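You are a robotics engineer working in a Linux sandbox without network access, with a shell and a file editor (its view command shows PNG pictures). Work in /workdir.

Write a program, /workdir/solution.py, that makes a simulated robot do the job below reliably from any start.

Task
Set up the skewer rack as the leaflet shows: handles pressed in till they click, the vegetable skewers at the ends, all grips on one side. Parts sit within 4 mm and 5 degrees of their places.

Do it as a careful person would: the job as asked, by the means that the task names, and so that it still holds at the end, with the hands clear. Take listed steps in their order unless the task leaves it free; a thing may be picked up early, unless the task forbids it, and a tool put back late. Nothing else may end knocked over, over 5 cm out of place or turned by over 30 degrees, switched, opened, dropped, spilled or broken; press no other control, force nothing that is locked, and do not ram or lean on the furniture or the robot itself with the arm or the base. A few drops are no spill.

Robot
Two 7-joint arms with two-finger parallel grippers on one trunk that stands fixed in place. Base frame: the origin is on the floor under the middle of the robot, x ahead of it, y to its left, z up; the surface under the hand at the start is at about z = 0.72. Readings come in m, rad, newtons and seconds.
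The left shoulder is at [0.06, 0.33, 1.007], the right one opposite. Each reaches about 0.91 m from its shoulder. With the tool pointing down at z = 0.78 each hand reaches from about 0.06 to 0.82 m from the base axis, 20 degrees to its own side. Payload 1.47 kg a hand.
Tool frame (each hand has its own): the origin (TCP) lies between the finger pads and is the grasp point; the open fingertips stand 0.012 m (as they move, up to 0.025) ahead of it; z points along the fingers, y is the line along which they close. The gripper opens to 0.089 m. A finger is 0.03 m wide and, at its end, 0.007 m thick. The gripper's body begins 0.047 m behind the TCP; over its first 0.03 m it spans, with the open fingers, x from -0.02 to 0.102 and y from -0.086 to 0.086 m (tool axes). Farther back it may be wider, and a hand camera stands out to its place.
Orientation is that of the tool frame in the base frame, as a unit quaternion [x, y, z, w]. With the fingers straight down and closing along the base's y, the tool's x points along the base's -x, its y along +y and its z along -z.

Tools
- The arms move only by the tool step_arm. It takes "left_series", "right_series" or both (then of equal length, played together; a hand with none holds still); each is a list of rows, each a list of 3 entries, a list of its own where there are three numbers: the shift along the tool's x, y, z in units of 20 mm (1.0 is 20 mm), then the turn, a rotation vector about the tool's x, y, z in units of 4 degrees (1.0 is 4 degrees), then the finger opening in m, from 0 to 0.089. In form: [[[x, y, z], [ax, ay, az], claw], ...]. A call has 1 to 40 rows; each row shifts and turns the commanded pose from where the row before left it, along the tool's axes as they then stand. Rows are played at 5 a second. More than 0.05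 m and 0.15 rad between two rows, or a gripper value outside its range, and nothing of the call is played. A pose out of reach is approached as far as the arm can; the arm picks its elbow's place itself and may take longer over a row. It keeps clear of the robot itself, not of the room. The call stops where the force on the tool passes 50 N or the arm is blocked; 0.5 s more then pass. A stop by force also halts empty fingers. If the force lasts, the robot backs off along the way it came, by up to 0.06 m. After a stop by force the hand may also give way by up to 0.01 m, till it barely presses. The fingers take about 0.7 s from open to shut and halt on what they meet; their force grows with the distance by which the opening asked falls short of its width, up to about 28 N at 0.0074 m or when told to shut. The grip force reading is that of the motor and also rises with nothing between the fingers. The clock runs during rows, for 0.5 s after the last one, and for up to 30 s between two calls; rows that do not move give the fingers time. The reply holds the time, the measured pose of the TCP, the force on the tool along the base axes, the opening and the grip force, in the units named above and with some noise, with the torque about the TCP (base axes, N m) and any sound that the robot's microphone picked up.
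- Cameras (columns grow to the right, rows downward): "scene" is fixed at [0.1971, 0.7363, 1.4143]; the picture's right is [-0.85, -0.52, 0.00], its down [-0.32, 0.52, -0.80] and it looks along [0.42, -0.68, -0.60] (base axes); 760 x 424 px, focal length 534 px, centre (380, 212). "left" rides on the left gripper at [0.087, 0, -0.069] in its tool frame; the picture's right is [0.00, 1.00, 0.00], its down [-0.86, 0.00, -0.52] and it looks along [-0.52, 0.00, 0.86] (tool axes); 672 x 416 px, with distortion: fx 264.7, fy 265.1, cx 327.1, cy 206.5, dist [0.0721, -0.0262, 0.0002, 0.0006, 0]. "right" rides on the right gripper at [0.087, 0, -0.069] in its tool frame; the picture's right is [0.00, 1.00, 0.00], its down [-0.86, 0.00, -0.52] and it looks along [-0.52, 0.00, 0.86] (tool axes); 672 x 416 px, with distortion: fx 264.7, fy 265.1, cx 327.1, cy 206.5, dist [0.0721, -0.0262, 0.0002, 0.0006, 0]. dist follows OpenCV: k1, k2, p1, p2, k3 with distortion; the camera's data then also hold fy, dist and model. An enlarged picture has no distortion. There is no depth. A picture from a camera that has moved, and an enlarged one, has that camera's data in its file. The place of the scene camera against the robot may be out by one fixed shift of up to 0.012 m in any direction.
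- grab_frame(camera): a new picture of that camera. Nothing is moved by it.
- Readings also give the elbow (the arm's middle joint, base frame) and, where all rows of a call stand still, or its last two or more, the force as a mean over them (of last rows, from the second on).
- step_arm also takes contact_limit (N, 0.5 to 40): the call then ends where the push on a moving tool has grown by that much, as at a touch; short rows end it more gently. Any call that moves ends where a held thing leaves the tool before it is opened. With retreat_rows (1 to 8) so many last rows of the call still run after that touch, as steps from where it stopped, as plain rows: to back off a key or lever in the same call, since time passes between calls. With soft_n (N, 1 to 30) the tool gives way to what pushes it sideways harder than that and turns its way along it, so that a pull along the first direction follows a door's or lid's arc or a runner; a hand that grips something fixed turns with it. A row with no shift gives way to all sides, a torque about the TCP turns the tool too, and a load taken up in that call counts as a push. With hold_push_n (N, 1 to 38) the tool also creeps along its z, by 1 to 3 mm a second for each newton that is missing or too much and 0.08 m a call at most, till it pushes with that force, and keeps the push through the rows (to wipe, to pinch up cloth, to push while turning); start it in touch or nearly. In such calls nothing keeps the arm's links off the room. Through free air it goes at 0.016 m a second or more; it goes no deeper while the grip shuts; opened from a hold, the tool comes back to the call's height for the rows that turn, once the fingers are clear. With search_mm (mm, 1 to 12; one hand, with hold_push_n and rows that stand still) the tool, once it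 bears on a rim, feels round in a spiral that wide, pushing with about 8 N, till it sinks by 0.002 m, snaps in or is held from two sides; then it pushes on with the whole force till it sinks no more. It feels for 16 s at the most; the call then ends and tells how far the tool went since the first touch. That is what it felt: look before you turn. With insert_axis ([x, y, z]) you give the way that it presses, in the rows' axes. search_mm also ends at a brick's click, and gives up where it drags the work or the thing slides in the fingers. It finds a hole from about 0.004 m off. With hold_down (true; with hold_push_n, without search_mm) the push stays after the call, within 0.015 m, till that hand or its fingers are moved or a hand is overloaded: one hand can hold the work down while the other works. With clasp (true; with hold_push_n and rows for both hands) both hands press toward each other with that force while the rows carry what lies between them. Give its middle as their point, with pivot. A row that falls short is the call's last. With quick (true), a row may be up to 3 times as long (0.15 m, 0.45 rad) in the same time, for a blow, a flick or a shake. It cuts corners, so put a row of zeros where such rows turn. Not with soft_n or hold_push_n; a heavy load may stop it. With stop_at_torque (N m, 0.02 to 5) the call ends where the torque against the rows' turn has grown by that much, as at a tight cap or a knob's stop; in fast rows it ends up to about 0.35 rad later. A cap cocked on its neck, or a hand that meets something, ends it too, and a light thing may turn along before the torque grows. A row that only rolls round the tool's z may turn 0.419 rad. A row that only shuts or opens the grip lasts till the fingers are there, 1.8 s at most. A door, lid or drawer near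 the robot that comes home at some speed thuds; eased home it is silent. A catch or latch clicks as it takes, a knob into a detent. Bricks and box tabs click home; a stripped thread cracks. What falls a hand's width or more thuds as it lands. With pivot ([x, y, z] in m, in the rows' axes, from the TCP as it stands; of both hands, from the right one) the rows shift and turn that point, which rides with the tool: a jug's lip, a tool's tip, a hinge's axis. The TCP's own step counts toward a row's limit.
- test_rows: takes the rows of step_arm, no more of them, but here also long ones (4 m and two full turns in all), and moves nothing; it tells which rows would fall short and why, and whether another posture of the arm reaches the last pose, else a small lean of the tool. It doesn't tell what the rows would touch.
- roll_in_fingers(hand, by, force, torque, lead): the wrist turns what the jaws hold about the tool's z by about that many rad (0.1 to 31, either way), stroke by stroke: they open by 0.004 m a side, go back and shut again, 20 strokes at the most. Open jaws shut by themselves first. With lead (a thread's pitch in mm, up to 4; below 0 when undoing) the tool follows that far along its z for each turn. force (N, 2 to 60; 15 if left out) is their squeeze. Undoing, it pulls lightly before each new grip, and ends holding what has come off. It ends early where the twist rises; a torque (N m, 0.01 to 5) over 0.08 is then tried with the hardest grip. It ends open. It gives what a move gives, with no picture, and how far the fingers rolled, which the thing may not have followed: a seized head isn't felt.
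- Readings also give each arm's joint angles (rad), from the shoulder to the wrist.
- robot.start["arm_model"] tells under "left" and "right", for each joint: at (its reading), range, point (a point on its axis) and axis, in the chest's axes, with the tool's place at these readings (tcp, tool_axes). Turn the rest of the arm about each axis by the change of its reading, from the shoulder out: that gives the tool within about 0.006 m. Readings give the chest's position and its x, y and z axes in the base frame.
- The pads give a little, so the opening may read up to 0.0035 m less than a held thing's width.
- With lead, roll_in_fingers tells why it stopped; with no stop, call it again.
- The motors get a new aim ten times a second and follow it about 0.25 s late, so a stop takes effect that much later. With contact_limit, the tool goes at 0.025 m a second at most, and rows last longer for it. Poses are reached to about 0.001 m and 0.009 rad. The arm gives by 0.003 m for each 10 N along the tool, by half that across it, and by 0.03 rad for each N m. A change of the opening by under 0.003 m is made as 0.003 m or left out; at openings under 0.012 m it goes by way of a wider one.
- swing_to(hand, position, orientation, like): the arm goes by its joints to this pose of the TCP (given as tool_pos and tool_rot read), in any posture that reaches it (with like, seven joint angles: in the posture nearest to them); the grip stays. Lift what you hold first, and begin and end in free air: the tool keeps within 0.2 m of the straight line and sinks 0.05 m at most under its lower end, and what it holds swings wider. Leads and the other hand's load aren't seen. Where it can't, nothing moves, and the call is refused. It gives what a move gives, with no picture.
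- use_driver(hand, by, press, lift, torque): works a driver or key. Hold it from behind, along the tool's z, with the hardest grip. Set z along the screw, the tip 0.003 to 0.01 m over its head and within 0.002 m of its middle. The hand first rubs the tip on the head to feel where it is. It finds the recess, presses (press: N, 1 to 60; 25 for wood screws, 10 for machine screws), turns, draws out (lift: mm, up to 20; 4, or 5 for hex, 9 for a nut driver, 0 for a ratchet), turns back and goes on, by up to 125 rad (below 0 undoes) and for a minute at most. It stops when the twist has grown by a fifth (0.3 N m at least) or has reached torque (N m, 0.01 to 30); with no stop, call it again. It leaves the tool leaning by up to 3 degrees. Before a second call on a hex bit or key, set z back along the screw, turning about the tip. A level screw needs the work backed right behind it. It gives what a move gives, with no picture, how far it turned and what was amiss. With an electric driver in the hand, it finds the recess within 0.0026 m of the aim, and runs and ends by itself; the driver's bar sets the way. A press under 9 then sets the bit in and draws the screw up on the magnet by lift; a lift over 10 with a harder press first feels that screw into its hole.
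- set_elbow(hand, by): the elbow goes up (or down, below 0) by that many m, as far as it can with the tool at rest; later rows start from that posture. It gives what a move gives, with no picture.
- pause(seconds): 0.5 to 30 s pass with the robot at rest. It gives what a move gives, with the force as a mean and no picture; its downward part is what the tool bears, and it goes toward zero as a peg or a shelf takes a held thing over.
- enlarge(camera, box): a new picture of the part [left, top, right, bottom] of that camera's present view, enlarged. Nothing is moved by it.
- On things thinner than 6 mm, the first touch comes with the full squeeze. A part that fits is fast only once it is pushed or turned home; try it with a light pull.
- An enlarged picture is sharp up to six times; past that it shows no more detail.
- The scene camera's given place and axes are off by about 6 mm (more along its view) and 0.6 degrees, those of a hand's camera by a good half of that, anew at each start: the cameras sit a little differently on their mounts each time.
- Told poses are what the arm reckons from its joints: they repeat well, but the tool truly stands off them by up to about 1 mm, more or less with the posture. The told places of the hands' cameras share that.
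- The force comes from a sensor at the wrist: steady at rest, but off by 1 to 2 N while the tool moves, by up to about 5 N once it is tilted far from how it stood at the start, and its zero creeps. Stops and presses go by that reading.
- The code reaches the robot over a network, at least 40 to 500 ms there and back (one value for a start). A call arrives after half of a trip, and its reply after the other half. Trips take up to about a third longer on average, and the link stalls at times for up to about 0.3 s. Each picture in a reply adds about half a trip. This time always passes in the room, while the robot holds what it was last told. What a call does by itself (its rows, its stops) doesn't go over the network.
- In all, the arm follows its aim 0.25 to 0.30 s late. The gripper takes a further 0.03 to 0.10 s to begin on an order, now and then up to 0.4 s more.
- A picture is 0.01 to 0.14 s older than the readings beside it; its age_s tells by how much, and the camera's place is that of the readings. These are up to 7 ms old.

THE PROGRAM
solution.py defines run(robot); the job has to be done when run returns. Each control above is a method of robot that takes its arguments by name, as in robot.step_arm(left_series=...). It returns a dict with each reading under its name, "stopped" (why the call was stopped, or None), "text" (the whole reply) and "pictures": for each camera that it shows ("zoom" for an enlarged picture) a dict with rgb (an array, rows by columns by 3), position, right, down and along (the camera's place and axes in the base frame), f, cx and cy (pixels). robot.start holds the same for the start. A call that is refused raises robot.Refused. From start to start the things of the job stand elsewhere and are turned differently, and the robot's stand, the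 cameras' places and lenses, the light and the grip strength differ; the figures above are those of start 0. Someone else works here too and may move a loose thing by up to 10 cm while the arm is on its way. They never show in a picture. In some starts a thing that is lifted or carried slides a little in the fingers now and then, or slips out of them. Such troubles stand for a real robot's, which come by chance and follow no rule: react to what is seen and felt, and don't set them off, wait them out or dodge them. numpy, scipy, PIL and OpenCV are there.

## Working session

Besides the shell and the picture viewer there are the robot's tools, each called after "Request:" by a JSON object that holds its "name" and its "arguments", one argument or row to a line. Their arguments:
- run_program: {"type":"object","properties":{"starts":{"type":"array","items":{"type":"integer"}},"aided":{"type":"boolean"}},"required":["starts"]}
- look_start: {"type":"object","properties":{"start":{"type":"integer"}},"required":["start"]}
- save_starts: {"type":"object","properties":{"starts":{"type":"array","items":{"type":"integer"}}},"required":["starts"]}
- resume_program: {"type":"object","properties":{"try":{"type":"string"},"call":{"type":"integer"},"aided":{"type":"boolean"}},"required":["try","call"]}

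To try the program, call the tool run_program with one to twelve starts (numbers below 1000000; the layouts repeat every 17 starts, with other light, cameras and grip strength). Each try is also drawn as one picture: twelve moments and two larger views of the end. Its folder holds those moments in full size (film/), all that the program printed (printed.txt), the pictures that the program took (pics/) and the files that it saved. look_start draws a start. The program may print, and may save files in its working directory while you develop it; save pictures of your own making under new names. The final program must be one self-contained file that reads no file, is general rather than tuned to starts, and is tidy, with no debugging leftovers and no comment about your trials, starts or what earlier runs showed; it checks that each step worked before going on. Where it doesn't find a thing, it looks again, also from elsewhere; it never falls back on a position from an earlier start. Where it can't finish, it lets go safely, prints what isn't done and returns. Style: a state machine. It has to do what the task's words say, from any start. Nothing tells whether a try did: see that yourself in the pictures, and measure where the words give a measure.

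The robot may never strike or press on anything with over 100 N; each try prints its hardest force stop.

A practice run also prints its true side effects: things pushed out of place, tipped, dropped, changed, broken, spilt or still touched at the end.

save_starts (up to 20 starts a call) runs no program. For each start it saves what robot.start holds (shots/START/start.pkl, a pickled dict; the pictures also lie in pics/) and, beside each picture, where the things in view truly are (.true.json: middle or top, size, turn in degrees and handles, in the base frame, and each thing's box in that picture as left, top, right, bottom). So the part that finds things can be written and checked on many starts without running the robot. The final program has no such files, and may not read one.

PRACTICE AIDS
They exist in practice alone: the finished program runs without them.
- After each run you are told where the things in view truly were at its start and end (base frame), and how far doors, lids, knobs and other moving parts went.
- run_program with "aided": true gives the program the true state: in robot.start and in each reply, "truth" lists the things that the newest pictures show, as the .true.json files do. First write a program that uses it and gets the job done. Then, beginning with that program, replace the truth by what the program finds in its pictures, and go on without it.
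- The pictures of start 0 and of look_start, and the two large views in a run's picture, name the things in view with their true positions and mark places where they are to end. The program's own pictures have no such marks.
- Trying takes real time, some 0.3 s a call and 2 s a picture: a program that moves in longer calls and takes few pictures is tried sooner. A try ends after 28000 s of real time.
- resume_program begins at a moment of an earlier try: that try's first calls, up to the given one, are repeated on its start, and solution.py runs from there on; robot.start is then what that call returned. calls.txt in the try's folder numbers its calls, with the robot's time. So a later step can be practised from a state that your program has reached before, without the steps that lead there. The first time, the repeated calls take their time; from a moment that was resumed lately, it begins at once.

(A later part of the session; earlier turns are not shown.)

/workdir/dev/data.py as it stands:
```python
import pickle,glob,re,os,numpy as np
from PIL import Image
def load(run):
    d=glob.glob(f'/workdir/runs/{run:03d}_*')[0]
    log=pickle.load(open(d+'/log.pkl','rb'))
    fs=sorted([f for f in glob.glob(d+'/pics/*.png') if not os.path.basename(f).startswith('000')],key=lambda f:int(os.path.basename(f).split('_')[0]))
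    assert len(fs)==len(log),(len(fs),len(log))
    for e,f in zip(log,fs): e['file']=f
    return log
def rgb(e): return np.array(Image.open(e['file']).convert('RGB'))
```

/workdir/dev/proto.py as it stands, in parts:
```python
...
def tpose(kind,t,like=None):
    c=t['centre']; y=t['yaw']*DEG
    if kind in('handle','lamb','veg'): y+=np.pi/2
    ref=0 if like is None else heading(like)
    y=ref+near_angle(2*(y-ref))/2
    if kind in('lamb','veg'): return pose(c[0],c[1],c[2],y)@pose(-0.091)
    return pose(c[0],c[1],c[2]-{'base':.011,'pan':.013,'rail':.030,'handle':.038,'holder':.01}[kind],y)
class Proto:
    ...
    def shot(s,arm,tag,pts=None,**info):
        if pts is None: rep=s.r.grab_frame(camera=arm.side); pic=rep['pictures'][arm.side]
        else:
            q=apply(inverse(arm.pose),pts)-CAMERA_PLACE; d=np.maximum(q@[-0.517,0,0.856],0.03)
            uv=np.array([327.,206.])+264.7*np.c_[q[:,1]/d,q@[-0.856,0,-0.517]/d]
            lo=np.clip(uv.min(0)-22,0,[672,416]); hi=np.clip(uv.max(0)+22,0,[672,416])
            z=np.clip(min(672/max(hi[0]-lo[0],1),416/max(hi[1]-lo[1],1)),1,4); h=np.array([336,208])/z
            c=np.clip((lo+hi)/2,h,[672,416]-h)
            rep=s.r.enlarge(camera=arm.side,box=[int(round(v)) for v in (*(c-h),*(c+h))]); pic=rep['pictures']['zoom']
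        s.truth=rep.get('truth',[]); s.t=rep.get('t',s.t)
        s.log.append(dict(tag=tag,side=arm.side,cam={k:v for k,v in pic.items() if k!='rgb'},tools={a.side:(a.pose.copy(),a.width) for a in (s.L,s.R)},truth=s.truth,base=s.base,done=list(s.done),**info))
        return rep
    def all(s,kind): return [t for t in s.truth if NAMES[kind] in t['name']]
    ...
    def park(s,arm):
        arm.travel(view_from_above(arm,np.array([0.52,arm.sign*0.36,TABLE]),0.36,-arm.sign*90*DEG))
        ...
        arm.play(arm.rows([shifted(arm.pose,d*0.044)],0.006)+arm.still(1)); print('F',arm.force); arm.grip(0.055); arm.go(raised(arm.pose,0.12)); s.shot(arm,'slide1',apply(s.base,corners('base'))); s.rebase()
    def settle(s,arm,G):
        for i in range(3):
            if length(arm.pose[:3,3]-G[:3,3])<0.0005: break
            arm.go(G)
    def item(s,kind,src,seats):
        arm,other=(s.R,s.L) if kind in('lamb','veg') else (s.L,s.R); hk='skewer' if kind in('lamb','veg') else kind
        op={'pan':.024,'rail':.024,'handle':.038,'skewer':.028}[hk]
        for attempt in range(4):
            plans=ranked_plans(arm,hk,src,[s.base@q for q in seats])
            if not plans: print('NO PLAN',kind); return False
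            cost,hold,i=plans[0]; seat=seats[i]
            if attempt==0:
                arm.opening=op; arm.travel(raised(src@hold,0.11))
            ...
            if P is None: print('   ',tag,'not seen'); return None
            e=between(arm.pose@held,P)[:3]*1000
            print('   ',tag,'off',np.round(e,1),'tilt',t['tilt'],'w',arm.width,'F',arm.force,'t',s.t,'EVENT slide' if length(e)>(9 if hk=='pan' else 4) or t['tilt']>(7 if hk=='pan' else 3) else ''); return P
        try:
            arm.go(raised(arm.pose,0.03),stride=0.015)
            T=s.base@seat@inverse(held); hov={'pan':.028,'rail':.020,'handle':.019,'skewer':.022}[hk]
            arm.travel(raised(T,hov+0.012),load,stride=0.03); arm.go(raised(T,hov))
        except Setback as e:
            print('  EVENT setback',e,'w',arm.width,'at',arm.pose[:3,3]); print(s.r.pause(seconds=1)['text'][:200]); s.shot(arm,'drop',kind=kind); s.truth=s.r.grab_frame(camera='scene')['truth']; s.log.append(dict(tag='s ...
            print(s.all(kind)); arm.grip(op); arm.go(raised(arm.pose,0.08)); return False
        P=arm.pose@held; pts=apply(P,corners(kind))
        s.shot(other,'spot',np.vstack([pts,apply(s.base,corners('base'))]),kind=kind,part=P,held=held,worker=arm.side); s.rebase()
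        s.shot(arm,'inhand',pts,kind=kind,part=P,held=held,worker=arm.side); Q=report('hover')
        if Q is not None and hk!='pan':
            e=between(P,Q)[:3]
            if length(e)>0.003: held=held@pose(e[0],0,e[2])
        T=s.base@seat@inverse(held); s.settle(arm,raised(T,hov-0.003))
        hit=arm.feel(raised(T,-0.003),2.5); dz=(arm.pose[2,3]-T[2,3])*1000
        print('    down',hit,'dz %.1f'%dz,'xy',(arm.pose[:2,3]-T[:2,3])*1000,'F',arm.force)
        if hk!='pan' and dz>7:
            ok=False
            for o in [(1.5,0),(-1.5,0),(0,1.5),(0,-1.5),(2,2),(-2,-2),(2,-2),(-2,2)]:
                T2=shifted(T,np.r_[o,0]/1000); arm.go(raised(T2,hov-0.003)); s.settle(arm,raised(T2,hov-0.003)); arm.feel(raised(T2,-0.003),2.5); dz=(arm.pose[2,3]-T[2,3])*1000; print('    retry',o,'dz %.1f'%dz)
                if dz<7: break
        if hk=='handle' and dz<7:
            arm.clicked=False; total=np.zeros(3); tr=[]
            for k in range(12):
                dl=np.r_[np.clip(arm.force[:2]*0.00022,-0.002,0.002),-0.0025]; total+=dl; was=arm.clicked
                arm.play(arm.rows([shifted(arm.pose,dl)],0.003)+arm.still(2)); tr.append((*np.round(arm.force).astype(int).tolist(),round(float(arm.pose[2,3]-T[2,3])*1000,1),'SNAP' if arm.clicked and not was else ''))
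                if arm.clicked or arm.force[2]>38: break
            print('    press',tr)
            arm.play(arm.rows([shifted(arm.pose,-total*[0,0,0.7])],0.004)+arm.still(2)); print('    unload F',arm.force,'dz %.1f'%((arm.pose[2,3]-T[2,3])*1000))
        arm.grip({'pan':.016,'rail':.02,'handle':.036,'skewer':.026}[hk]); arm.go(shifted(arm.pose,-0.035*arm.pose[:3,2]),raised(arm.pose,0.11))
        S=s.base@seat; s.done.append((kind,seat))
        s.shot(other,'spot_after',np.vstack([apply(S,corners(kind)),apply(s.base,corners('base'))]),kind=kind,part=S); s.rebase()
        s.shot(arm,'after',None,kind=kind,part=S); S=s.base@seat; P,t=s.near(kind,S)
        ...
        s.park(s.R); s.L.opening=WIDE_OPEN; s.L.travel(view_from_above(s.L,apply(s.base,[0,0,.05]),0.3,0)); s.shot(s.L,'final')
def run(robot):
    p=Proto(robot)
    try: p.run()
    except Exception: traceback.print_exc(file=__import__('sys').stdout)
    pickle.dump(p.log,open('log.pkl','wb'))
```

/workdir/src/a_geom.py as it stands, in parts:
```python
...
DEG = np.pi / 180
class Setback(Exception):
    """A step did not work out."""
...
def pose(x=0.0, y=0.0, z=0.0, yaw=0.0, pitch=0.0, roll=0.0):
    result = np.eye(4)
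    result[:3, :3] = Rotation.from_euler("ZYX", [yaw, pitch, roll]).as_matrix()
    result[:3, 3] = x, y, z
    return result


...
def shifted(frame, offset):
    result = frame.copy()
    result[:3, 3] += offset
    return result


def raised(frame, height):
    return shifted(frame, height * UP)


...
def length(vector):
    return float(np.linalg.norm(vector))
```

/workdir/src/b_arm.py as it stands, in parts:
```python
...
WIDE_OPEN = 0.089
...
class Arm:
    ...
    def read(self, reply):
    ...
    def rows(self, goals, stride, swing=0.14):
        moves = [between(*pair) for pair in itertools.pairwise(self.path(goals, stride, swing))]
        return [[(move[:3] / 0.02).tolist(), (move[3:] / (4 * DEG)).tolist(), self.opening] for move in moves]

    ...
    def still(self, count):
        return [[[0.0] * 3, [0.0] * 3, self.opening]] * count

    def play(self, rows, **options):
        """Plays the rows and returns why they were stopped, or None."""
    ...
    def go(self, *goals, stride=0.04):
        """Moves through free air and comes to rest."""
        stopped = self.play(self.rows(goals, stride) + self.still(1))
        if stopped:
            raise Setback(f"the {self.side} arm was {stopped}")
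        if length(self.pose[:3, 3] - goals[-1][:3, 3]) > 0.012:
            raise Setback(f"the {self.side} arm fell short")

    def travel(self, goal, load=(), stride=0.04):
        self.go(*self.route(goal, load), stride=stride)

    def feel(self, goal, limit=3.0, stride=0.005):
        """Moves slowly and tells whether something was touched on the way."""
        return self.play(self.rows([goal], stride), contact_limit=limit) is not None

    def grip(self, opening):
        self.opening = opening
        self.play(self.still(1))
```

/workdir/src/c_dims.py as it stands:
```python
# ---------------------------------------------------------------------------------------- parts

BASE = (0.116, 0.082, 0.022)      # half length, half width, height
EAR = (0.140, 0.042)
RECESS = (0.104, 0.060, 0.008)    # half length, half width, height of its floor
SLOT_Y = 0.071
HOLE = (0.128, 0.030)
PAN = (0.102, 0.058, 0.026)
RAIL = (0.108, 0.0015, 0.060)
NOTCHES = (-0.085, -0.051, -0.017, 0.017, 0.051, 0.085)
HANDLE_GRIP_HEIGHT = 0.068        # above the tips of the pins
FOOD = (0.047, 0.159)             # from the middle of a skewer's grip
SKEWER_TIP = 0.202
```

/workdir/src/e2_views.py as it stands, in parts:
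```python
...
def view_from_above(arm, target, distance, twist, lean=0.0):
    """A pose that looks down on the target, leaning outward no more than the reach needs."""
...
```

```bash
cd /workdir; head -20 runs/008_start11/printed.txt | cut -c1-520
```

```text
[0.5397 0.1038 0.8186] 0.0156
back (0, 0, 0) d [0.1 0.1 0.1] rot [0. 0. 0.] F [-0.1  0.4 -0.5] w 0.0156 False 
 limit7 d [  0.3   0.4 -14.6] rot [0. 0. 0.] F [-1.11  0.31  2.86] w 0.0156 False 
back (0, 0, 0) d [ 0.2  0.6 -0.2] rot [-0.    0.   -0.07] F [-0.2  0.4 -0.4] w 0.0156 False 
 soft d [ 0.2  0.4 -5.4] rot [0. 0. 0.] F [-0.3  0.6 -0.7] w 0.0156 False stopped in row 5 (left hand): the force on the tool changed by as much as was asked; the commanded pose now lies on the row's line, as far along as the tool got
back (1.5, 0, 0) d [ 1.5  0.1 -0.1] rot [0. 0. 0.] F [-0.5  0.4 -0.5] w 0.0156 False 
 limit7 d [ 1.3 -0.4 -4.9] rot [0. 0. 0.] F [-0.6  0.6 -0.5] w 0.0156 False stopped in row 5 (left hand): the force on the tool changed by as much as was asked; the commanded pose now lies on the row's line, as far along as the tool got
back (1.5, 0, 0) d [ 1.2  0.1 -0.2] rot [0. 0. 0.] F [-0.6  0.6 -0.9] w 0.0156 False 
 soft d [  1.2  -0.3 -14.5] rot [0. 0. 0.] F [-1.88  0.52  2.58] w 0.0156 False 
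back (0, 1.5, 0) d [-0.1  1.6 -0.1] rot [0. 0. 0.] F [-0.4  0.6 -0.7] w 0.0156 False 
 limit7 d [  0.5   0.8 -14.5] rot [0. 0. 0.] F [-0.2  0.5  0.4] w 0.0156 False stopped in row 7 (left hand): the force on the tool changed by as much as was asked; the commanded pose now lies on the row's line, as far along as the tool got
back (0, 1.5, 0) d [ 0.2  2.6 -0.5] rot [0. 0. 0.] F [-0.4  0.7 -0.5] w 0.0156 False 
 soft d [ -0.4   1.  -14.3] rot [-0.07  0.09 -0.07] F [-0.45  0.62  2.76] w 0.0156 False 
back (-1.2, -1.2, 0) d [-1.1 -1.6  0.6] rot [0. 0. 0.] F [-0.3  0.6 -0.6] w 0.0156 False 
 limit7 d [-0.6 -1.6 -3.3] rot [ 0.01  0.16 -0.07] F [-0.4  1.2 -0.1] w 0.0156 False stopped in row 4 (left hand): the force on the tool changed by as much as was asked; the commanded pose now lies on the row's line, as far along as the tool got
back (-1.2, -1.2, 0) d [-2.1 -1.7 -0.7] rot [0. 0. 0.] F [-0.3  0.8 -0.7] w 0.0156 False 
 soft d [ -1.1  -0.6 -14.4] rot [0.18 0.15 0.  ] F [-1.39  1.29  2.72] w 0.0156 False 
back (0, 0, 0) d [ 0.4  0.8 -0.7] rot [0. 0. 0.] F [-0.6  0.5 -0.8] w 0.0156 False 
[{'name': 'skewer rack base', 'centre': [0.666, 0.082, 0.731], 'size': [0.28, 0.164, 0.022], 'yaw': 170.0, 'tilt': 0, 'foot_top_z': [0.72, 0.742]}, {'name': 'drip pan', 'centre': [0.666, 0.081, 0.741], 'size': [0.204, 0.116, 0.026], 'yaw': -9.0, 'tilt': 0, 'foot_top_z': [0.728, 0.754]}, {'name': 'notched rail', 'centre': [0.678, 0.152, 0.758], 'size': [0.216, 0.003, 0.06], 'yaw': 170.0, 'tilt': 0, 'foot_top_z': [0.728, 0.788]}, {'name': 'notched rail', 'centre': [0.654, 0.012, 0.758], 'size': [0.216, 0.003, 0.06], 
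touch d [ -0.1  -0.3 -14.6] rot [0. 0. 0.] F [-0.2  0.5  0.4] w 0.0156 False 
```

```bash
cd /workdir && python - <<'E'
s=open('dev/proto.py').read()
a=s.index("        if hk!='pan' and dz>7:"); b=s.index("        if hk=='handle' and dz<7:")
s=s[:a]+'''        def onward():
            tr=[]
            for k in range(7):
                if arm.pose[2,3]-T[2,3]<0.003 or arm.force[2]>6: break
                dl=np.r_[np.clip(arm.force[:2]*0.00022,-0.002,0.002),-0.003]
                arm.play(arm.rows([shifted(arm.pose,dl)],0.003)+arm.still(1)); tr.append((*np.round(arm.force).astype(int).tolist(),round(float(arm.pose[2,3]-T[2,3])*1000,1)))
            if tr: print('    onward',tr)
            return (arm.pose[2,3]-T[2,3])*1000
        if hk!='pan': dz=onward()
        if hk!='pan' and dz>7:
            for o in [(1.5,0),(-1.5,0),(0,1.5),(0,-1.5)]:
                T2=shifted(T,np.r_[o,0]/1000); arm.go(raised(T2,hov)); s.settle(arm,raised(T2,hov-0.003)); arm.feel(raised(T2,-0.003),2.5); dz=onward(); print('    retry',o,'dz %.1f'%dz)
                if dz<7: break
'''+s[b:]
s=s.replace("-0.0025]; total","-0.0035]; total")
s=s.replace("    except Exception: traceback","    except Exception: print(p.L.pose,p.R.pose); traceback")
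s=s.replace("s.t=rep.get('t',s.t)","s.t=len(s.log)")
s=s.replace("    def settle(s,arm,G):\n        for i in range(3):\n            if length(arm.pose[:3,3]-G[:3,3])<0.0005: break\n            arm.go(G)","    def settle(s,arm,G):\n        for i in range(2):\n            if length(arm.pose[:2,3]-G[:2,3])<0.0006: break\n            arm.go(G)")
open('dev/proto.py','w').write(s)
s=open('src/b_arm.py').read()
s=s.replace('raise Setback(f"the {self.side} arm fell short")','raise Setback(f"the {self.side} arm fell short of {goals[-1][:3, 3].round(3)}")')
open('src/b_arm.py','w').write(s)
E
cat src/a_geom.py src/b_arm.py src/c_dims.py src/e_plan.py src/e2_views.py dev/proto.py > solution.py
```

```text
(no output)
```

Request:
{"name": "run_program", "arguments": {
  "starts": [9,14,18,21],
  "aided": true
}}

```text
start 9: the program ran to its end; ended at 438 s after 257 calls; force stops 0; side effects: none; picture: runs/009_start9/film.png
truly, at the start (base frame, m): skewer rack base middle [0.67, -0.017, 0.731], turned 91.0 degrees; drip pan middle [0.874, 0.315, 0.733], turned -154.0 degrees; notched rail middle [0.549, 0.282, 0.756], turned -69.0 degrees; notched rail middle [0.6, 0.302, 0.756], turned -69.0 degrees; vegetable skewer middle [0.703, -0.309, 0.737], turned -90.0 degrees; lamb skewer middle [0.704, -0.267, 0.737], turned -92.0 degrees; lamb skewer middle [0.702, -0.349, 0.737], turned -91.0 degrees; lamb skewer middle [0.699, -0.472, 0.737], turned -92.0 degrees; lamb skewer middle [0.701, -0.391, 0.737], turned -90.0 degrees; vegetable skewer middle [0.7, -0.431, 0.737], turned -91.0 degrees; rack handle middle [0.473, 0.316, 0.765], turned 21.0 degrees; rack handle middle [0.517, 0.205, 0.765], turned 21.0 degrees; rail holder middle [0.547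, 0.281, 0.73], turned -69.0 degrees
truly, at the end (base frame, m): skewer rack base middle [0.633, -0.005, 0.731], turned 91.0 degrees; drip pan middle [0.635, -0.006, 0.741], turned 91.0 degrees; notched rail middle [0.563, -0.007, 0.758], turned -89.0 degrees; notched rail middle [0.706, -0.004, 0.758], turned -89.0 degrees; vegetable skewer middle [0.62, 0.08, 0.778], turned -89.0 degrees; lamb skewer middle [0.621, 0.046, 0.778], turned -89.0 degrees; lamb skewer middle [0.622, 0.012, 0.778], turned -89.0 degrees; lamb skewer middle [0.622, -0.022, 0.778], turned -89.0 degrees; lamb skewer middle [0.622, -0.056, 0.778], turned -89.0 degrees; vegetable skewer middle [0.623, -0.09, 0.778], turned -89.0 degrees; rack handle middle [0.636, -0.133, 0.767], turned -89.0 degrees; rack handle middle [0.631, 0.123, 0.767], turned 91.0 degrees; skewer platter middle [0.705, -0.37, 0.725], turned -91.0 degrees; rail holder middle [0.547, 0.281, 0.73], turned -69.0 degrees; skewer rack leaflet middle [0.982, -0.015, 0.838], turned -93.0 degrees
3 -0.2959] F [-0.2  0.6 -2.1]
    seated off [ 0.7 -1.   0. ] tilt 2 t 30
handle hold pitch -10 roll 5  w 0.0156 F [0.04 0.65 0.12] err [0.5074 0.7572 0.2136]
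    hover off [ 0.6 -0.2  0.4] tilt 1 w 0.0156 F [ 0.2  0.2 -0.4] t 34 
    down True dz 1.2 xy [0.192  0.2617] F [0.3 0.  0.3]
    press [(-1, 1, 4, 1.1, ''), (-2, 2, 8, 1.0, ''), (-2, 2, 11, 1.0, ''), (-4, 2, 15, 0.9, ''), (-3, 2, 18, 0.8, ''), (-3, 2, 20, 0.4, ''), (-5, 4, 24, -0.4, 'SNAP')]
    unload F [ 6.79 -4.76  2.78] dz -0.4
    seated off [-0.8  0.   0. ] tilt 0 t 36
handle hold pitch 0 roll -0  w 0.0156 F [-0.21  0.53  0.53] err [ 0.4 -0.1  0.8]
    hover off [-0.6  0.2  0.2] tilt 0 w 0.0156 F [-0.2  0.7 -0.5] t 40 
    down True dz 1.4 xy [ 0.1972 -0.2846] F [-0.7  0.6  0.2]
    press [(-3, 1, 5, 1.3, ''), (-4, 2, 11, 1.2, ''), (-5, 2, 15, 1.2, ''), (-5, 2, 18, 1.1, ''), (-6, 2, 23, 1.0, ''), (-6, 1, 26, -0.2, 'SNAP')]
    unload F [ 5.61 -3.4   2.27] dz -0.2
    seated off [0.2 0.  0. ] tilt 0 t 42
lamb hold pitch 0 roll -0  w 0.0106 F [0.14 0.39 0.18] err [-0.0542 -0.1061 -0.1   ]
    hover off [ 0.1 -0.6  0. ] tilt 0 w 0.0106 F [ 0.   0.5 -0.6] t 46 
    down True dz 1.2 xy [-0.0748 -0.1287] F [ 0.   0.2 -0.8]
    seated off [-0.1 -0.8  0. ] tilt 0 t 48
lamb hold pitch 0 roll -0  w 0.0103 F [0.   0.35 0.04] err [-0.8136 -0.8533 -0.3   ]
    hover off [-0.1  0.1  0.1] tilt 0 w 0.0103 F [ 0.2  0.4 -0.7] t 52 
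    down True dz 0.1 xy [0.4797 0.2792] F [0.3 0.1 0.2]
    seated off [0.3 0.2 0. ] tilt 0 t 54
lamb hold pitch 0 roll -0  w 0.0106 F [0.04 0.43 0.11] err [ 0.8458 -0.1061 -0.1   ]
    hover off [ 0.4 -0.4 -0.1] tilt 0 w 0.0106 F [-0.1  0.3 -0.5] t 58 
    down True dz 0.3 xy [-0.6609  0.2453] F [0.2 0.5 0.5]
    seated off [0.7 0.2 0. ] tilt 0 t 60
lamb hold pitch 0 roll -0  w 0.011 F [0.03 0.45 0.42] err [ 0.3 -0.5  0.3]
    hover off [-0.1  0.1 -0.3] tilt 0 w 0.011 F [ 0.2  0.4 -0.6] t 64 
    down True dz 0.3 xy [0.2946 0.0497] F [0.  0.6 0.3]
    seated off [1.1 0.2 0. ] tilt 0 t 66
veg hold pitch 0 roll -0  w 0.0106 F [-0.12  0.44  0.36] err [ 0.4 -0.4 -0.3]
    hover off [ 0.3 -0.9 -0.2] tilt 0 w 0.0106 F [-0.1  0.5 -0.4] t 70 
    down True dz 0.5 xy [ 0.4681 -0.0313] F [0.  0.3 0.7]
    seated off [0.5 0.2 0. ] tilt 0 t 72
veg hold pitch 0 roll -0  w 0.0106 F [0.05 0.67 0.25] err [ 0.0864  0.1467 -0.3   ]
    hover off [-0.4 -0.3  0.4] tilt 0 w 0.0106 F [ 0.   0.6 -0.2] t 76 
    down True dz 0.1 xy [0.6173 0.1483] F [0.  0.5 0.8]
    seated off [0.5 0.2 0. ] tilt 0 t 78

start 14: the program ran to its end; ended at 448 s after 266 calls; force stops 0; side effects: none; picture: runs/009_start14/film.png
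truly, at the start (base frame, m): skewer rack base middle [0.653, 0.072, 0.731], turned 11.0 degrees; drip pan middle [0.883, 0.417, 0.733], turned 136.0 degrees; notched rail middle [0.482, 0.395, 0.756], turned -69.0 degrees; notched rail middle [0.533, 0.415, 0.756], turned -69.0 degrees; vegetable skewer middle [0.672, -0.139, 0.737], turned -86.0 degrees; lamb skewer middle [0.67, -0.098, 0.737], turned -88.0 degrees; lamb skewer middle [0.674, -0.18, 0.737], turned -87.0 degrees; lamb skewer middle [0.679, -0.302, 0.737], turned -88.0 degrees; lamb skewer middle [0.676, -0.221, 0.737], turned -86.0 degrees; vegetable skewer middle [0.677, -0.262, 0.737], turned -87.0 degrees; rack handle middle [0.406, 0.43, 0.765], turned 21.0 degrees; rack handle middle [0.45, 0.318, 0.765], turned 21.0 degrees; skewer platter middle [0.678, -0.2, 0.725], turned -87.0 degrees; rail holder middle [0.48, 0.394, 0.73], turned -69.0 degrees
truly, at the end (base frame, m): skewer rack base middle [0.616, 0.076, 0.731], turned 10.0 degrees; drip pan middle [0.617, 0.074, 0.741], turned -170.0 degrees; notched rail middle [0.603, 0.146, 0.758], turned -170.0 degrees; notched rail middle [0.628, 0.006, 0.758], turned -170.0 degrees; vegetable skewer middle [0.535, 0.049, 0.778], turned 10.0 degrees; lamb skewer middle [0.568, 0.055, 0.778], turned 10.0 degrees; lamb skewer middle [0.601, 0.061, 0.778], turned 10.0 degrees; lamb skewer middle [0.635, 0.067, 0.778], turned 10.0 degrees; lamb skewer middle [0.668, 0.072, 0.778], turned 10.0 degrees; vegetable skewer middle [0.702, 0.08, 0.778], turned 10.0 degrees; rack handle middle [0.742, 0.099, 0.767], turned 10.0 degrees; rack handle middle [0.49, 0.053, 0.767], turned 10.0 degrees; skewer platter middle [0.678, -0.2, 0.725], turned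 -87.0 degrees; skewer rack leaflet middle [0.954, 0.0, 0.838], turned -89.0 degrees; rail holder middle [0.48, 0.394, 0.73], turned -69.0 degrees
] t 46 
    down True dz 0.6 xy [0.1786 0.6679] F [-0.3  0.1  0.4]
    seated off [ 0.6 -0.3  0. ] tilt 0 t 48
lamb hold pitch 0 roll -0  w 0.011 F [ 0.03  0.42 -0.02] err [ 0.078  -0.0421  0.3   ]
    hover off [-0.2  0.  -0.4] tilt 0 w 0.011 F [-0.3  0.3 -0.8] t 52 
    down True dz 1.3 xy [-0.1836  0.143 ] F [-0.1  0.3 -0.6]
    seated off [-0.2  0.4  0. ] tilt 0 t 54
lamb hold pitch 0 roll -0  w 0.011 F [-0.06  0.34  0.13] err [0.3458 0.5061 0.    ]
    hover off [ 0.3  0.4 -0.3] tilt 0 w 0.011 F [-0.1  0.4 -0.9] t 58 
    down True dz 0.5 xy [0.8829 0.1558] F [0.1 0.3 0.3]
    seated off [ 0.8 -0.3  0. ] tilt 0 t 60
lamb hold pitch 0 roll -4  w 0.011 F [-0.12  0.29  0.14] err [0.1672 1.3076 0.2864]
    hover off [-1.9 -0.1 -0.2] tilt 0 w 0.011 F [-0.1  0.5 -0.9] t 64 
    down True dz 0.0 xy [-0.0076  0.469 ] F [0.  0.3 0.2]
    seated off [-1.   0.5  0. ] tilt 0 t 66
  EVENT moved veg at h 0.04 [ 0.5812 -0.1453  0.737 ] -> [ 0.5901 -0.1878  0.737 ] dyaw -6 tilt 0 t 68
veg hold pitch 0 roll -0  w 0.011 F [-0.05  0.37 -0.17] err [-0.2542  0.5939  0.5   ]
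    hover off [-1.1  0.3 -1.5] tilt 0 w 0.011 F [ 0.2  0.4 -0.8] t 72 
    down True dz 0.7 xy [-0.5775 -0.1037] F [0.1 0.2 0.1]
    seated off [-0.5 -0.5  0. ] tilt 0 t 74
veg hold pitch 4 roll -8  w 0.011 F [-0.23  0.37  0.04] err [ 0.1821 -0.4814  0.786 ]
    hover off [-0.1 -0.1 -0.3] tilt 0 w 0.011 F [ 0.   0.3 -0.8] t 78 
    down True dz -0.0 xy [0.6137 0.2829] F [ 0.3 -0.1  0.3]
    seated off [ 1.  -0.4  0. ] tilt 0 t 80
[[ 0.8318 -0.4897  0.2614  0.5886]
 [-0.4711 -0.8718 -0.1341  0.0794]
 [ 0.2936 -0.0116 -0.9559  0.9585]
 [ 0.      0.      0.      1.    ]] [[ 0.0593  0.9982 -0.0044  0.5221]
 [ 0.9982 -0.0594 -0.0069 -0.3479]
 [-0.0072 -0.004  -1.      0.9989]
 [ 0.      0.      0.      1.    ]]
Traceback (most recent call last):
  File "solution.py", line 502, in run
    try: p.run()
         ~~~~~^^
  File "solution.py", line 499, in run
    s.park(s.R); s.L.opening=WIDE_OPEN; s.L.travel(view_from_above(s.L,apply(s.base,[0,0,.05]),0.3,0)); s.shot(s.L,'final')
                                        ~~~~~~~~~~^^^^^^^^^^^^^^^^^^^^^^^^^^^^^^^^^^^^^^^^^^^^^^^^^^^^
  File "solution.py", line 215, in travel
    self.go(*self.route(goal, load), stride=stride)
    ~~~~~~~^^^^^^^^^^^^^^^^^^^^^^^^^^^^^^^^^^^^^^^^
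  File "solution.py", line 212, in go
    raise Setback(f"the {self.side} arm fell short of {goals[-1][:3, 3].round(3)}")
<run_path>.Setback: the left arm fell short of [0.612 0.078 0.989]

start 18: the program ran to its end; ended at 356 s after 248 calls; force stops 0; side effects: none; picture: runs/009_start18/film.png
truly, at the start (base frame, m): skewer rack base middle [0.502, -0.018, 0.731], turned -155.0 degrees; drip pan middle [0.856, 0.258, 0.733], turned 6.0 degrees; notched rail middle [0.499, 0.264, 0.756], turned -86.0 degrees; notched rail middle [0.554, 0.268, 0.756], turned -86.0 degrees; vegetable skewer middle [0.556, -0.285, 0.737], turned -81.0 degrees; lamb skewer middle [0.55, -0.244, 0.737], turned -83.0 degrees; lamb skewer middle [0.561, -0.326, 0.737], turned -82.0 degrees; lamb skewer middle [0.577, -0.447, 0.737], turned -83.0 degrees; lamb skewer middle [0.566, -0.367, 0.737], turned -81.0 degrees; vegetable skewer middle [0.572, -0.407, 0.737], turned -82.0 degrees; rack handle middle [0.437, 0.321, 0.765], turned 4.0 degrees; rack handle middle [0.445, 0.201, 0.765], turned 4.0 degrees; skewer platter middle [0.567, -0.346, 0.725], turned -82.0 degrees; rail holder middle [0.497, 0.264, 0.73], turned -86.0 degrees
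truly, at the end (base frame, m): skewer rack base middle [0.502, -0.018, 0.731], turned -155.0 degrees; drip pan middle [0.502, -0.016, 0.741], turned 25.0 degrees; notched rail middle [0.472, 0.047, 0.758], turned -155.0 degrees; notched rail middle [0.531, -0.081, 0.758], turned -155.0 degrees; vegetable skewer middle [0.429, -0.064, 0.778], turned 25.0 degrees; lamb skewer middle [0.46, -0.05, 0.778], turned 25.0 degrees; lamb skewer middle [0.491, -0.036, 0.778], turned 25.0 degrees; lamb skewer middle [0.521, -0.021, 0.778], turned 25.0 degrees; lamb skewer middle [0.552, -0.006, 0.778], turned 25.0 degrees; vegetable skewer middle [0.584, 0.007, 0.778], turned 25.0 degrees; rack handle middle [0.619, 0.036, 0.767], turned 25.0 degrees; rack handle middle [0.386, -0.071, 0.767], turned 25.0 degrees; skewer platter middle [0.567, -0.346, 0.725], turned -82.0 degrees; rail holder middle [0.497, 0.265, 0.73], turned -86.0 degrees; skewer rack leaflet middle [0.876, -0.082, 0.838], turned -86.0 degrees
  seated off [-0.3 -0.6  0. ] tilt 0 t 28
handle hold pitch 0 roll -0  w 0.0156 F [-0.29 -0.34 -0.04] err [ 0.1  0.1 -0.4]
    hover off [-1.4 -0.4  0.2] tilt 0 w 0.0156 F [-0.2  0.  -0.5] t 32 
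    down True dz 1.5 xy [ 0.0318 -0.4792] F [ 0.  -0.5  0.3]
    press [(-1, 0, 5, 1.4, ''), (-2, 2, 10, 1.1, ''), (-3, 2, 15, 1.1, ''), (-4, 3, 19, 1.0, ''), (-4, 2, 24, 0.7, ''), (-4, 4, 27, -0.1, 'SNAP')]
    unload F [ 7.34 -5.94  1.79] dz -0.1
    seated off [0.5 0.9 0. ] tilt 0 t 34
handle hold pitch 0 roll -0  w 0.0156 F [-0.51 -0.39 -0.06] err [ 0.2 -0.7  0.4]
    hover off [-0.1  0.5  0.1] tilt 1 w 0.0156 F [-0.4 -0.3 -0.4] t 38 
    down True dz 1.2 xy [0.8064 0.5407] F [-0.4 -0.1  0.2]
    press [(-1, 2, 6, 1.1, ''), (-2, 4, 14, 1.2, ''), (-3, 6, 20, 1.1, ''), (-2, 4, 24, 0.8, ''), (-2, 4, 28, 0.2, ''), (-3, 6, 36, 0.0, ''), (-2, 6, 36, -2.7, 'SNAP')]
    unload F [ 4.53 -9.46 -0.14] dz -2.7
    seated off [-1.   0.5  0. ] tilt 0 t 40
lamb hold pitch 0 roll -0  w 0.0112 F [ 0.3  -0.31  0.17] err [-0.1634  1.0464 -0.6   ]
    hover off [ 0.8  0.9 -0.1] tilt 0 w 0.0112 F [ 0.5 -0.2 -1. ] t 44 
    down True dz 0.9 xy [-0.6774  0.422 ] F [ 1.4  0.3 -0.7]
    seated off [0.7 0.6 0. ] tilt 0 t 46
lamb hold pitch 0 roll -0  w 0.0112 F [0.34 0.19 0.05] err [ 0.6339  0.1864 -0.1   ]
    hover off [-0.1 -0.1 -0.9] tilt 0 w 0.0112 F [ 0.1  0.  -1. ] t 50 
    down True dz 1.1 xy [ 0.299  -0.1708] F [ 0.2 -0.1 -0.7]
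    seated off [0.3 0.6 0. ] tilt 0 t 52
lamb hold pitch 0 roll -0  w 0.0112 F [ 0.23  0.02 -0.15] err [-0.1634  0.2464  0.    ]
    hover off [0.5 1.2 0.3] tilt 1 w 0.0112 F [ 0.6  0.  -0.9] t 56 
    down True dz 0.2 xy [-0.2475 -0.1277] F [ 0.3 -0.2  0.3]
    seated off [1.3 1.  0. ] tilt 0 t 58
lamb hold pitch 0 roll -0  w 0.0112 F [ 0.21 -0.23 -0.13] err [ 0.1043  0.5227 -0.2   ]
    hover off [1.3 1.2 0.1] tilt 1 w 0.0112 F [ 0.5 -0.2 -1. ] t 62 
    down True dz 0.5 xy [0.2719 0.0161] F [0. 0. 0.]
    seated off [0.4 0.1 0. ] tilt 0 t 64
veg hold pitch 0 roll -0  w 0.0112 F [ 0.48 -0.13  0.  ] err [-0.3957  0.0227  0.6   ]
    hover off [ 0.5 -0.2  0.1] tilt 0 w 0.0112 F [ 0.5  0.  -0.8] t 68 
    down True dz 0.2 xy [0.488  0.2107] F [ 0.6 -0.1  0. ]
    seated off [-0.2  0.1  0. ] tilt 0 t 70
veg hold pitch 0 roll -0  w 0.0112 F [ 0.42 -0.04 -0.19] err [-0.3661 -0.0136  0.5   ]
    hover off [ 0.3 -0.1 -0.6] tilt 0 w 0.0112 F [ 0.5  0.  -0.7] t 74 
    down True dz 0.6 xy [0.2254 0.3449] F [0.6 0.5 0.2]
    seated off [0.  0.1 0. ] tilt 0 t 76

start 21: the program ran to its end; ended at 358 s after 259 calls; force stops 0; side effects: none; picture: runs/009_start21/film.png
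truly, at the start (base frame, m): skewer rack base middle [0.521, 0.028, 0.731], turned -165.0 degrees; drip pan middle [0.772, 0.437, 0.733], turned 0.0 degrees; notched rail middle [0.489, 0.335, 0.756], turned -112.0 degrees; notched rail middle [0.54, 0.314, 0.756], turned -112.0 degrees; vegetable skewer middle [0.627, -0.193, 0.737], turned -87.0 degrees; lamb skewer middle [0.625, -0.152, 0.737], turned -89.0 degrees; lamb skewer middle [0.628, -0.234, 0.737], turned -87.0 degrees; lamb skewer middle [0.634, -0.357, 0.737], turned -88.0 degrees; lamb skewer middle [0.63, -0.275, 0.737], turned -87.0 degrees; vegetable skewer middle [0.632, -0.316, 0.737], turned -88.0 degrees; rack handle middle [0.458, 0.412, 0.765], turned -22.0 degrees; rack handle middle [0.413, 0.301, 0.765], turned -22.0 degrees; rail holder middle [0.487, 0.335, 0.73], turned -112.0 degrees; skewer platter middle [0.632, -0.254, 0.725], turned -88.0 degrees
truly, at the end (base frame, m): skewer rack base middle [0.521, 0.028, 0.731], turned -165.0 degrees; drip pan middle [0.771, 0.435, 0.733], turned 0.0 degrees; notched rail middle [0.503, 0.097, 0.758], turned -165.0 degrees; notched rail middle [0.539, -0.04, 0.758], turned -165.0 degrees; vegetable skewer middle [0.442, -0.005, 0.778], turned 15.0 degrees; lamb skewer middle [0.475, 0.004, 0.778], turned 15.0 degrees; lamb skewer middle [0.507, 0.014, 0.778], turned 15.0 degrees; lamb skewer middle [0.541, 0.021, 0.778], turned 15.0 degrees; lamb skewer middle [0.573, 0.03, 0.778], turned 15.0 degrees; vegetable skewer middle [0.606, 0.039, 0.778], turned 15.0 degrees; rack handle middle [0.645, 0.061, 0.767], turned -165.0 degrees; rack handle middle [0.381, 0.004, 0.736], turned 147.0 degrees; skewer platter middle [0.632, -0.254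, 0.725], turned -88.0 degrees; rail holder middle [0.487, 0.336, 0.73], turned -112.0 degrees; skewer rack leaflet middle [0.879, 0.134, 0.838], turned -87.0 degrees
.6]
    hover off [0.2 1.1 2.6] tilt 0 w 0.0155 F [ 0.  -0.1 -0.6] t 30 
    down True dz 0.3 xy [0.4415 0.719 ] F [-0.1 -0.1  0.3]
    press [(-2, 0, 5, 0.2, ''), (-3, 1, 10, 0.1, ''), (-4, 2, 14, -0.1, ''), (-3, 1, 17, -0.4, ''), (-7, 2, 21, -1.6, 'SNAP')]
    unload F [ 4.24 -2.15  2.4 ] dz -1.6
    seated off [0.2 0.3 0. ] tilt 0 t 32
handle hold pitch 0 roll 0  w 0.0155 F [ 0.15 -0.23  0.02] err [0.4 0.5 0.3]
    hover off [ 0.6 -2.4  1.6] tilt 4 w 0.0155 F [ 0.2  0.1 -0.1] t 36 EVENT slide
    down True dz 11.0 xy [ 0.9973 -0.4637] F [0.  0.1 0.9]
    onward [(0, 0, 5, 11.0), (-1, 1, 11, 10.9)]
    onward [(-2, 2, 7, 10.8)]
    retry (1.5, 0) dz 10.8
    onward [(-1, 2, 6, 10.7)]
    retry (-1.5, 0) dz 10.7
    onward [(-2, 2, 6, 10.6)]
    retry (0, 1.5) dz 10.6
    onward [(-2, 2, 6, 10.6)]
    retry (0, -1.5) dz 10.6
    seated off [ 11.4  14.9 -29. ] tilt 100 t 38
lamb hold pitch 0 roll -0  w 0.0111 F [ 0.15 -0.26  0.44] err [-0.0136  0.1533  0.4   ]
    hover off [1.5 0.3 0.2] tilt 1 w 0.0111 F [ 0.2  0.  -0.7] t 42 
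    down True dz 0.3 xy [ 0.2187 -0.5312] F [0.4 0.  0.4]
    seated off [ 0.7 -0.4  0. ] tilt 0 t 44
lamb hold pitch 0 roll -0  w 0.0111 F [ 0.36 -0.25  0.06] err [ 0.278   0.5579 -0.2   ]
    hover off [ 0.9  0.3 -0.1] tilt 0 w 0.0111 F [ 0.5 -0.2 -0.9] t 48 
    down True dz 0.7 xy [-0.0406  0.262 ] F [ 0.2  0.  -0.9]
    seated off [2.1 0.1 0. ] tilt 0 t 50
lamb hold pitch 0 roll -0  w 0.0111 F [ 0.41 -0.08  0.2 ] err [ 0.5458  0.3061 -0.5   ]
    hover off [ 0.5  0.2 -0.8] tilt 0 w 0.0111 F [ 0.   0.1 -0.9] t 54 
    down True dz 0.3 xy [0.3825 0.4214] F [ 0.5 -0.2  0.7]
    seated off [ 0.1 -0.5  0. ] tilt 0 t 56
lamb hold pitch 0 roll -0  w 0.0107 F [ 0.11 -0.15  0.02] err [-0.122  -0.2421  0.5   ]
    hover off [ 0.5  0.3 -0.3] tilt 0 w 0.0107 F [ 0.4 -0.2 -0.9] t 60 
    down True dz 6.7 xy [ 0.1623 -0.4114] F [ 0.6 -0.3 -0.9]
    onward [(1, 0, -1, 4.1), (1, 0, -1, 1.0)]
    seated off [0.5 0.3 0. ] tilt 0 t 62
veg hold pitch 0 roll -0  w 0.0111 F [ 0.45 -0.1   0.04] err [-0.122   0.9579  0.2   ]
    hover off [-0.4 -0.3 -0.3] tilt 0 w 0.0111 F [ 0.6 -0.2 -0.3] t 66 
    down True dz 0.3 xy [0.2444 0.4274] F [0.4 0.  0.8]
    seated off [ 0.6 -0.2  0. ] tilt 0 t 68
veg hold pitch 0 roll -0  w 0.0111 F [ 0.42 -0.24  0.34] err [-0.2542  0.2061 -0.5   ]
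    hover off [ 0.1 -0.   1. ] tilt 0 w 0.0111 F [ 0.3 -0.3 -0.6] t 72 
    down True dz -0.2 xy [-0.4083  0.3973] F [ 0.8 -0.4  0.6]
    seated off [0.6 0.  0. ] tilt 0 t 74
```

```bash
cd /workdir; for d in runs/009* runs/010* runs/011* runs/012*; do echo == $d; ls -l --time-style=full-iso $d | grep -E "solution|printed" | cut -c45-; grep -vE "^    (hover off|down True dz -?[01]\.|seated off)" $d/printed.txt | grep -vE "hold pitch.* w 0.0(02|03|09|1)" | cut -c1-330; grep EVENT $d/printed.txt | grep hover | cut -c1-200; done
```

```text
== runs/009_start14
18:48:24.081777215 +0000 printed.txt
18:41:04.475412485 +0000 solution.py
{'base': 1, 'pan': 1, 'rail': 2, 'handle': 2, 'lamb': 4, 'veg': 2, 'holder': 1}
slide touch False
slide w 0.0361 [-0.122  0.     0.036]
F [11.   0.3  0.7]
  EVENT base moved [0.653 0.072 0.72 ] -> [0.616 0.076 0.72 ] -1.000000000000003 t 12
    down True dz 10.7 xy [-0.3448  0.3953] F [-0.2 -0.3 -1.2]
    down True dz 9.8 xy [-0.1181  0.4527] F [ 1.5 -0.1 -2.6]
    onward [(1, 0, -2, 7.4), (0, 0, -2, 4.4), (0, 1, -2, 0.9)]
    down True dz 12.0 xy [0.4918 0.8308] F [ 0.3  0.  -1.7]
    onward [(-2, 0, 1, 10.6), (-4, 0, 3, 8.7), (-4, 1, 4, 5.0), (-5, 1, 8, 5.0)]
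    down True dz 10.1 xy [ 0.2022 -0.0555] F [ 0.  -0.1 -0.1]
    onward [(0, 0, 0, 7.0), (0, 0, 0, 4.9), (0, 1, 0, 1.8)]
    press [(-2, 1, 5, 1.6, ''), (-3, 1, 9, 1.5, ''), (-3, 2, 12, 1.4, ''), (-2, 1, 16, 0.9, ''), (-1, 1, 19, 0.6, ''), (-10, 3, 23, -0.3, 'SNAP')]
    unload F [-0.51  0.74  5.23] dz -0.3
    press [(-3, 2, 9, 1.4, ''), (-4, 3, 15, 1.3, ''), (-5, 4, 19, 0.0, 'SNAP')]
    unload F [ 1.16 -0.77  3.91] dz 0.0
  EVENT moved veg at h 0.04 [ 0.5812 -0.1453  0.737 ] -> [ 0.5901 -0.1878  0.737 ] dyaw -6 tilt 0 t 68
[[ 0.8318 -0.4897  0.2614  0.5886]
 [-0.4711 -0.8718 -0.1341  0.0794]
 [ 0.2936 -0.0116 -0.9559  0.9585]
 [ 0.      0.      0.      1.    ]] [[ 0.0593  0.9982 -0.0044  0.5221]
 [ 0.9982 -0.0594 -0.0069 -0.3479]
 [-0.0072 -0.004  -1.      0.9989]
 [ 0.      0.      0.      1.    ]]
Traceback (most recent call last):
  File "solution.py", line 502, in run
    try: p.run()
         ~~~~~^^
  File "solution.py", line 499, in run
    s.park(s.R); s.L.opening=WIDE_OPEN; s.L.travel(view_from_above(s.L,apply(s.base,[0,0,.05]),0.3,0)); s.shot(s.L,'final')
                                        ~~~~~~~~~~^^^^^^^^^^^^^^^^^^^^^^^^^^^^^^^^^^^^^^^^^^^^^^^^^^^^
  File "solution.py", line 215, in travel
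    self.go(*self.route(goal, load), stride=stride)
    ~~~~~~~^^^^^^^^^^^^^^^^^^^^^^^^^^^^^^^^^^^^^^^^
  File "solution.py", line 212, in go
    raise Setback(f"the {self.side} arm fell short of {goals[-1][:3, 3].round(3)}")
<run_path>.Setback: the left arm fell short of [0.612 0.078 0.989]
== runs/009_start18
18:46:57.365773069 +0000 printed.txt
18:41:04.640558651 +0000 solution.py
{'base': 1, 'pan': 1, 'rail': 2, 'handle': 2, 'lamb': 4, 'veg': 2, 'holder': 1}
    down True dz 5.2 xy [ 0.2744 -0.8686] F [ 0.5 -0.3 -1.1]
    press [(-1, 0, 5, 1.4, ''), (-2, 2, 10, 1.1, ''), (-3, 2, 15, 1.1, ''), (-4, 3, 19, 1.0, ''), (-4, 2, 24, 0.7, ''), (-4, 4, 27, -0.1, 'SNAP')]
    unload F [ 7.34 -5.94  1.79] dz -0.1
    press [(-1, 2, 6, 1.1, ''), (-2, 4, 14, 1.2, ''), (-3, 6, 20, 1.1, ''), (-2, 4, 24, 0.8, ''), (-2, 4, 28, 0.2, ''), (-3, 6, 36, 0.0, ''), (-2, 6, 36, -2.7, 'SNAP')]
    unload F [ 4.53 -9.46 -0.14] dz -2.7
== runs/009_start21
18:47:00.929773239 +0000 printed.txt
18:41:04.313197723 +0000 solution.py
{'base': 1, 'pan': 1, 'rail': 2, 'handle': 2, 'lamb': 4, 'veg': 2, 'holder': 1}
  EVENT setback the left arm was stopped in row 5 (left hand): the held thing left the tool; the commanded pose is now the measured one w 0.0 at [0.7678 0.3773 0.8648]
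t: 67.0
left_tool_pos: [0.7679, 0.3773, 0.8649]
left_tool_rot: [0.996, 0.001, 0.087, 0.001]
left_wrist_force: [0.1, -0.2, 0.1]
left_mean force: [0.14, -0.32, 0.11]
left_ft_torque: [0.03, 0.02, -0.01]

[{'name': 'drip pan', 'centre': [0.771, 0.435, 0.733], 'size': [0.204, 0.116, 0.026], 'yaw': 0.0, 'tilt': 0, 'foot_top_z': [0.72, 0.746]}]
    down True dz 10.6 xy [-0.5362 -0.0037] F [ 0.2 -0.3 -2.8]
    onward [(2, 1, 0, 9.2), (3, 0, 2, 7.2), (2, 1, 0, 2.9)]
    press [(-2, 0, 5, 0.2, ''), (-3, 1, 10, 0.1, ''), (-4, 2, 14, -0.1, ''), (-3, 1, 17, -0.4, ''), (-7, 2, 21, -1.6, 'SNAP')]
    unload F [ 4.24 -2.15  2.4 ] dz -1.6
    down True dz 11.0 xy [ 0.9973 -0.4637] F [0.  0.1 0.9]
    onward [(0, 0, 5, 11.0), (-1, 1, 11, 10.9)]
    onward [(-2, 2, 7, 10.8)]
    retry (1.5, 0) dz 10.8
    onward [(-1, 2, 6, 10.7)]
    retry (-1.5, 0) dz 10.7
    onward [(-2, 2, 6, 10.6)]
    retry (0, 1.5) dz 10.6
    onward [(-2, 2, 6, 10.6)]
    retry (0, -1.5) dz 10.6
    down True dz 6.7 xy [ 0.1623 -0.4114] F [ 0.6 -0.3 -0.9]
    onward [(1, 0, -1, 4.1), (1, 0, -1, 1.0)]
    hover off [ 0.6 -2.4  1.6] tilt 4 w 0.0155 F [ 0.2  0.1 -0.1] t 36 EVENT slide
== runs/009_start9
18:48:10.041776543 +0000 printed.txt
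18:41:04.764635946 +0000 solution.py
{'base': 1, 'pan': 1, 'rail': 2, 'handle': 2, 'lamb': 4, 'veg': 2, 'holder': 1}
slide touch False
slide w 0.022 [-0.0036 -0.071   0.0382]
F [ 9.8 -2.  -0.1]
  EVENT base moved [ 0.67  -0.017  0.72 ] -> [ 0.633 -0.005  0.72 ] 0.0 t 12
    down True dz 5.7 xy [ 0.5275 -0.3013] F [-0.2  0.5 -0.6]
    press [(-1, 1, 4, 1.1, ''), (-2, 2, 8, 1.0, ''), (-2, 2, 11, 1.0, ''), (-4, 2, 15, 0.9, ''), (-3, 2, 18, 0.8, ''), (-3, 2, 20, 0.4, ''), (-5, 4, 24, -0.4, 'SNAP')]
    unload F [ 6.79 -4.76  2.78] dz -0.4
    press [(-3, 1, 5, 1.3, ''), (-4, 2, 11, 1.2, ''), (-5, 2, 15, 1.2, ''), (-5, 2, 18, 1.1, ''), (-6, 2, 23, 1.0, ''), (-6, 1, 26, -0.2, 'SNAP')]
    unload F [ 5.61 -3.4   2.27] dz -0.2
== runs/010*
== runs/011*
== runs/012*ls: cannot access 'runs/010*': No such file or directory
grep: runs/010*/printed.txt: No such file or directory
grep: runs/010*/printed.txt: No such file or directory
ls: cannot access 'runs/011*': No such file or directory
grep: runs/011*/printed.txt: No such file or directory
grep: runs/011*/printed.txt: No such file or directory
ls: cannot access 'runs/012*': No such file or directory
grep: runs/012*/printed.txt: No such file or directory
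grep: runs/012*/printed.txt: No such file or directory
```

```bash
cd /workdir && python - <<'E'
s=open('dev/proto.py').read()
s=s.replace("""            print(s.all(kind)); arm.grip(op); arm.go(raised(arm.pose,0.08)); return False""",
"""            print('   from',src[:3,3],'seat',(s.base@seat)[:3,3],s.all(kind)); arm.grip(op); arm.go(raised(arm.pose,0.08)); s.shot(arm,'drop2',kind=kind); s.shot(other,'drop3',kind=kind)
            s.truth=s.r.grab_frame(camera='scene')['truth']+s.log[-2]['truth']; s.log.append(dict(tag='scene'))
            c=[t for t in s.all(kind) if all(length(tpose(kind,t,Q)[:3,3]-Q[:3,3])>0.006 for Q in [s.base@q for k,q in s.done]+[Q for Q in s.seen[kind] if Q is not s.cur])]
            print('   lies',c[:1])
            if c:
                P=tpose(kind,c[0],src)
                s.park(other)
                for tw in (-60,60):
                    try: arm.opening=WIDE_OPEN; arm.travel(view_from_above(arm,np.array(c[0]['centre']),0.26,tw*DEG)); s.shot(arm,'dropview',kind=kind)
                    except Setback as e2: print(e2)
                if c[0]['tilt']<8 and tries<2: return s.item(kind,P,seats,tries+1)
            return False""")
s=s.replace("def item(s,kind,src,seats):","def item(s,kind,src,seats,tries=0):\n        if not tries: s.cur=src")
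s=s.replace("print(s.r.pause(seconds=1)['text'][:200]); ","s.r.pause(seconds=1); ")
s=s.replace("        s.park(s.R); s.L.opening=WIDE_OPEN; s.L.travel(view","        s.park(s.R); s.L.opening=WIDE_OPEN; s.L.travel(view")
a=s.index('def run(robot):\n    p=Proto')
s=s[:a]+'''class Tap:
    def __init__(s,r): s._r=r; s.start=r.start; s.Refused=r.Refused; s.calls=[]
    def __getattr__(s,n):
        def f(**k):
            rep=getattr(s._r,n)(**k); s.calls.append((n,k,{a:b for a,b in rep.items() if a!='pictures'})); return rep
        return f
def run(robot):
    import contextlib,sys
    tap=Tap(robot); p=Proto(tap)
    with open('out.txt','w') as fh, contextlib.redirect_stdout(fh):
        try: p.run()
        except Exception: traceback.print_exc(file=sys.stdout); print(tap.calls[-1][2]['text'])
    pickle.dump(p.log,open('log.pkl','wb')); pickle.dump(tap.calls,open('calls.pkl','wb'))
'''
open('dev/proto.py','w').write(s)
s=open('dev/data.py').read()
s=s.replace("def load(run):\n    d=glob.glob(f'/workdir/runs/{run:03d}_*')[0]","def load(run,start='*'):\n    d=glob.glob(f'/workdir/runs/{run:03d}_start{start}')[0]")
open('dev/data.py','w').write(s)
E
cat src/a_geom.py src/b_arm.py src/c_dims.py src/e_plan.py src/e2_views.py dev/proto.py > solution.py
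```

```text
(no output)
```

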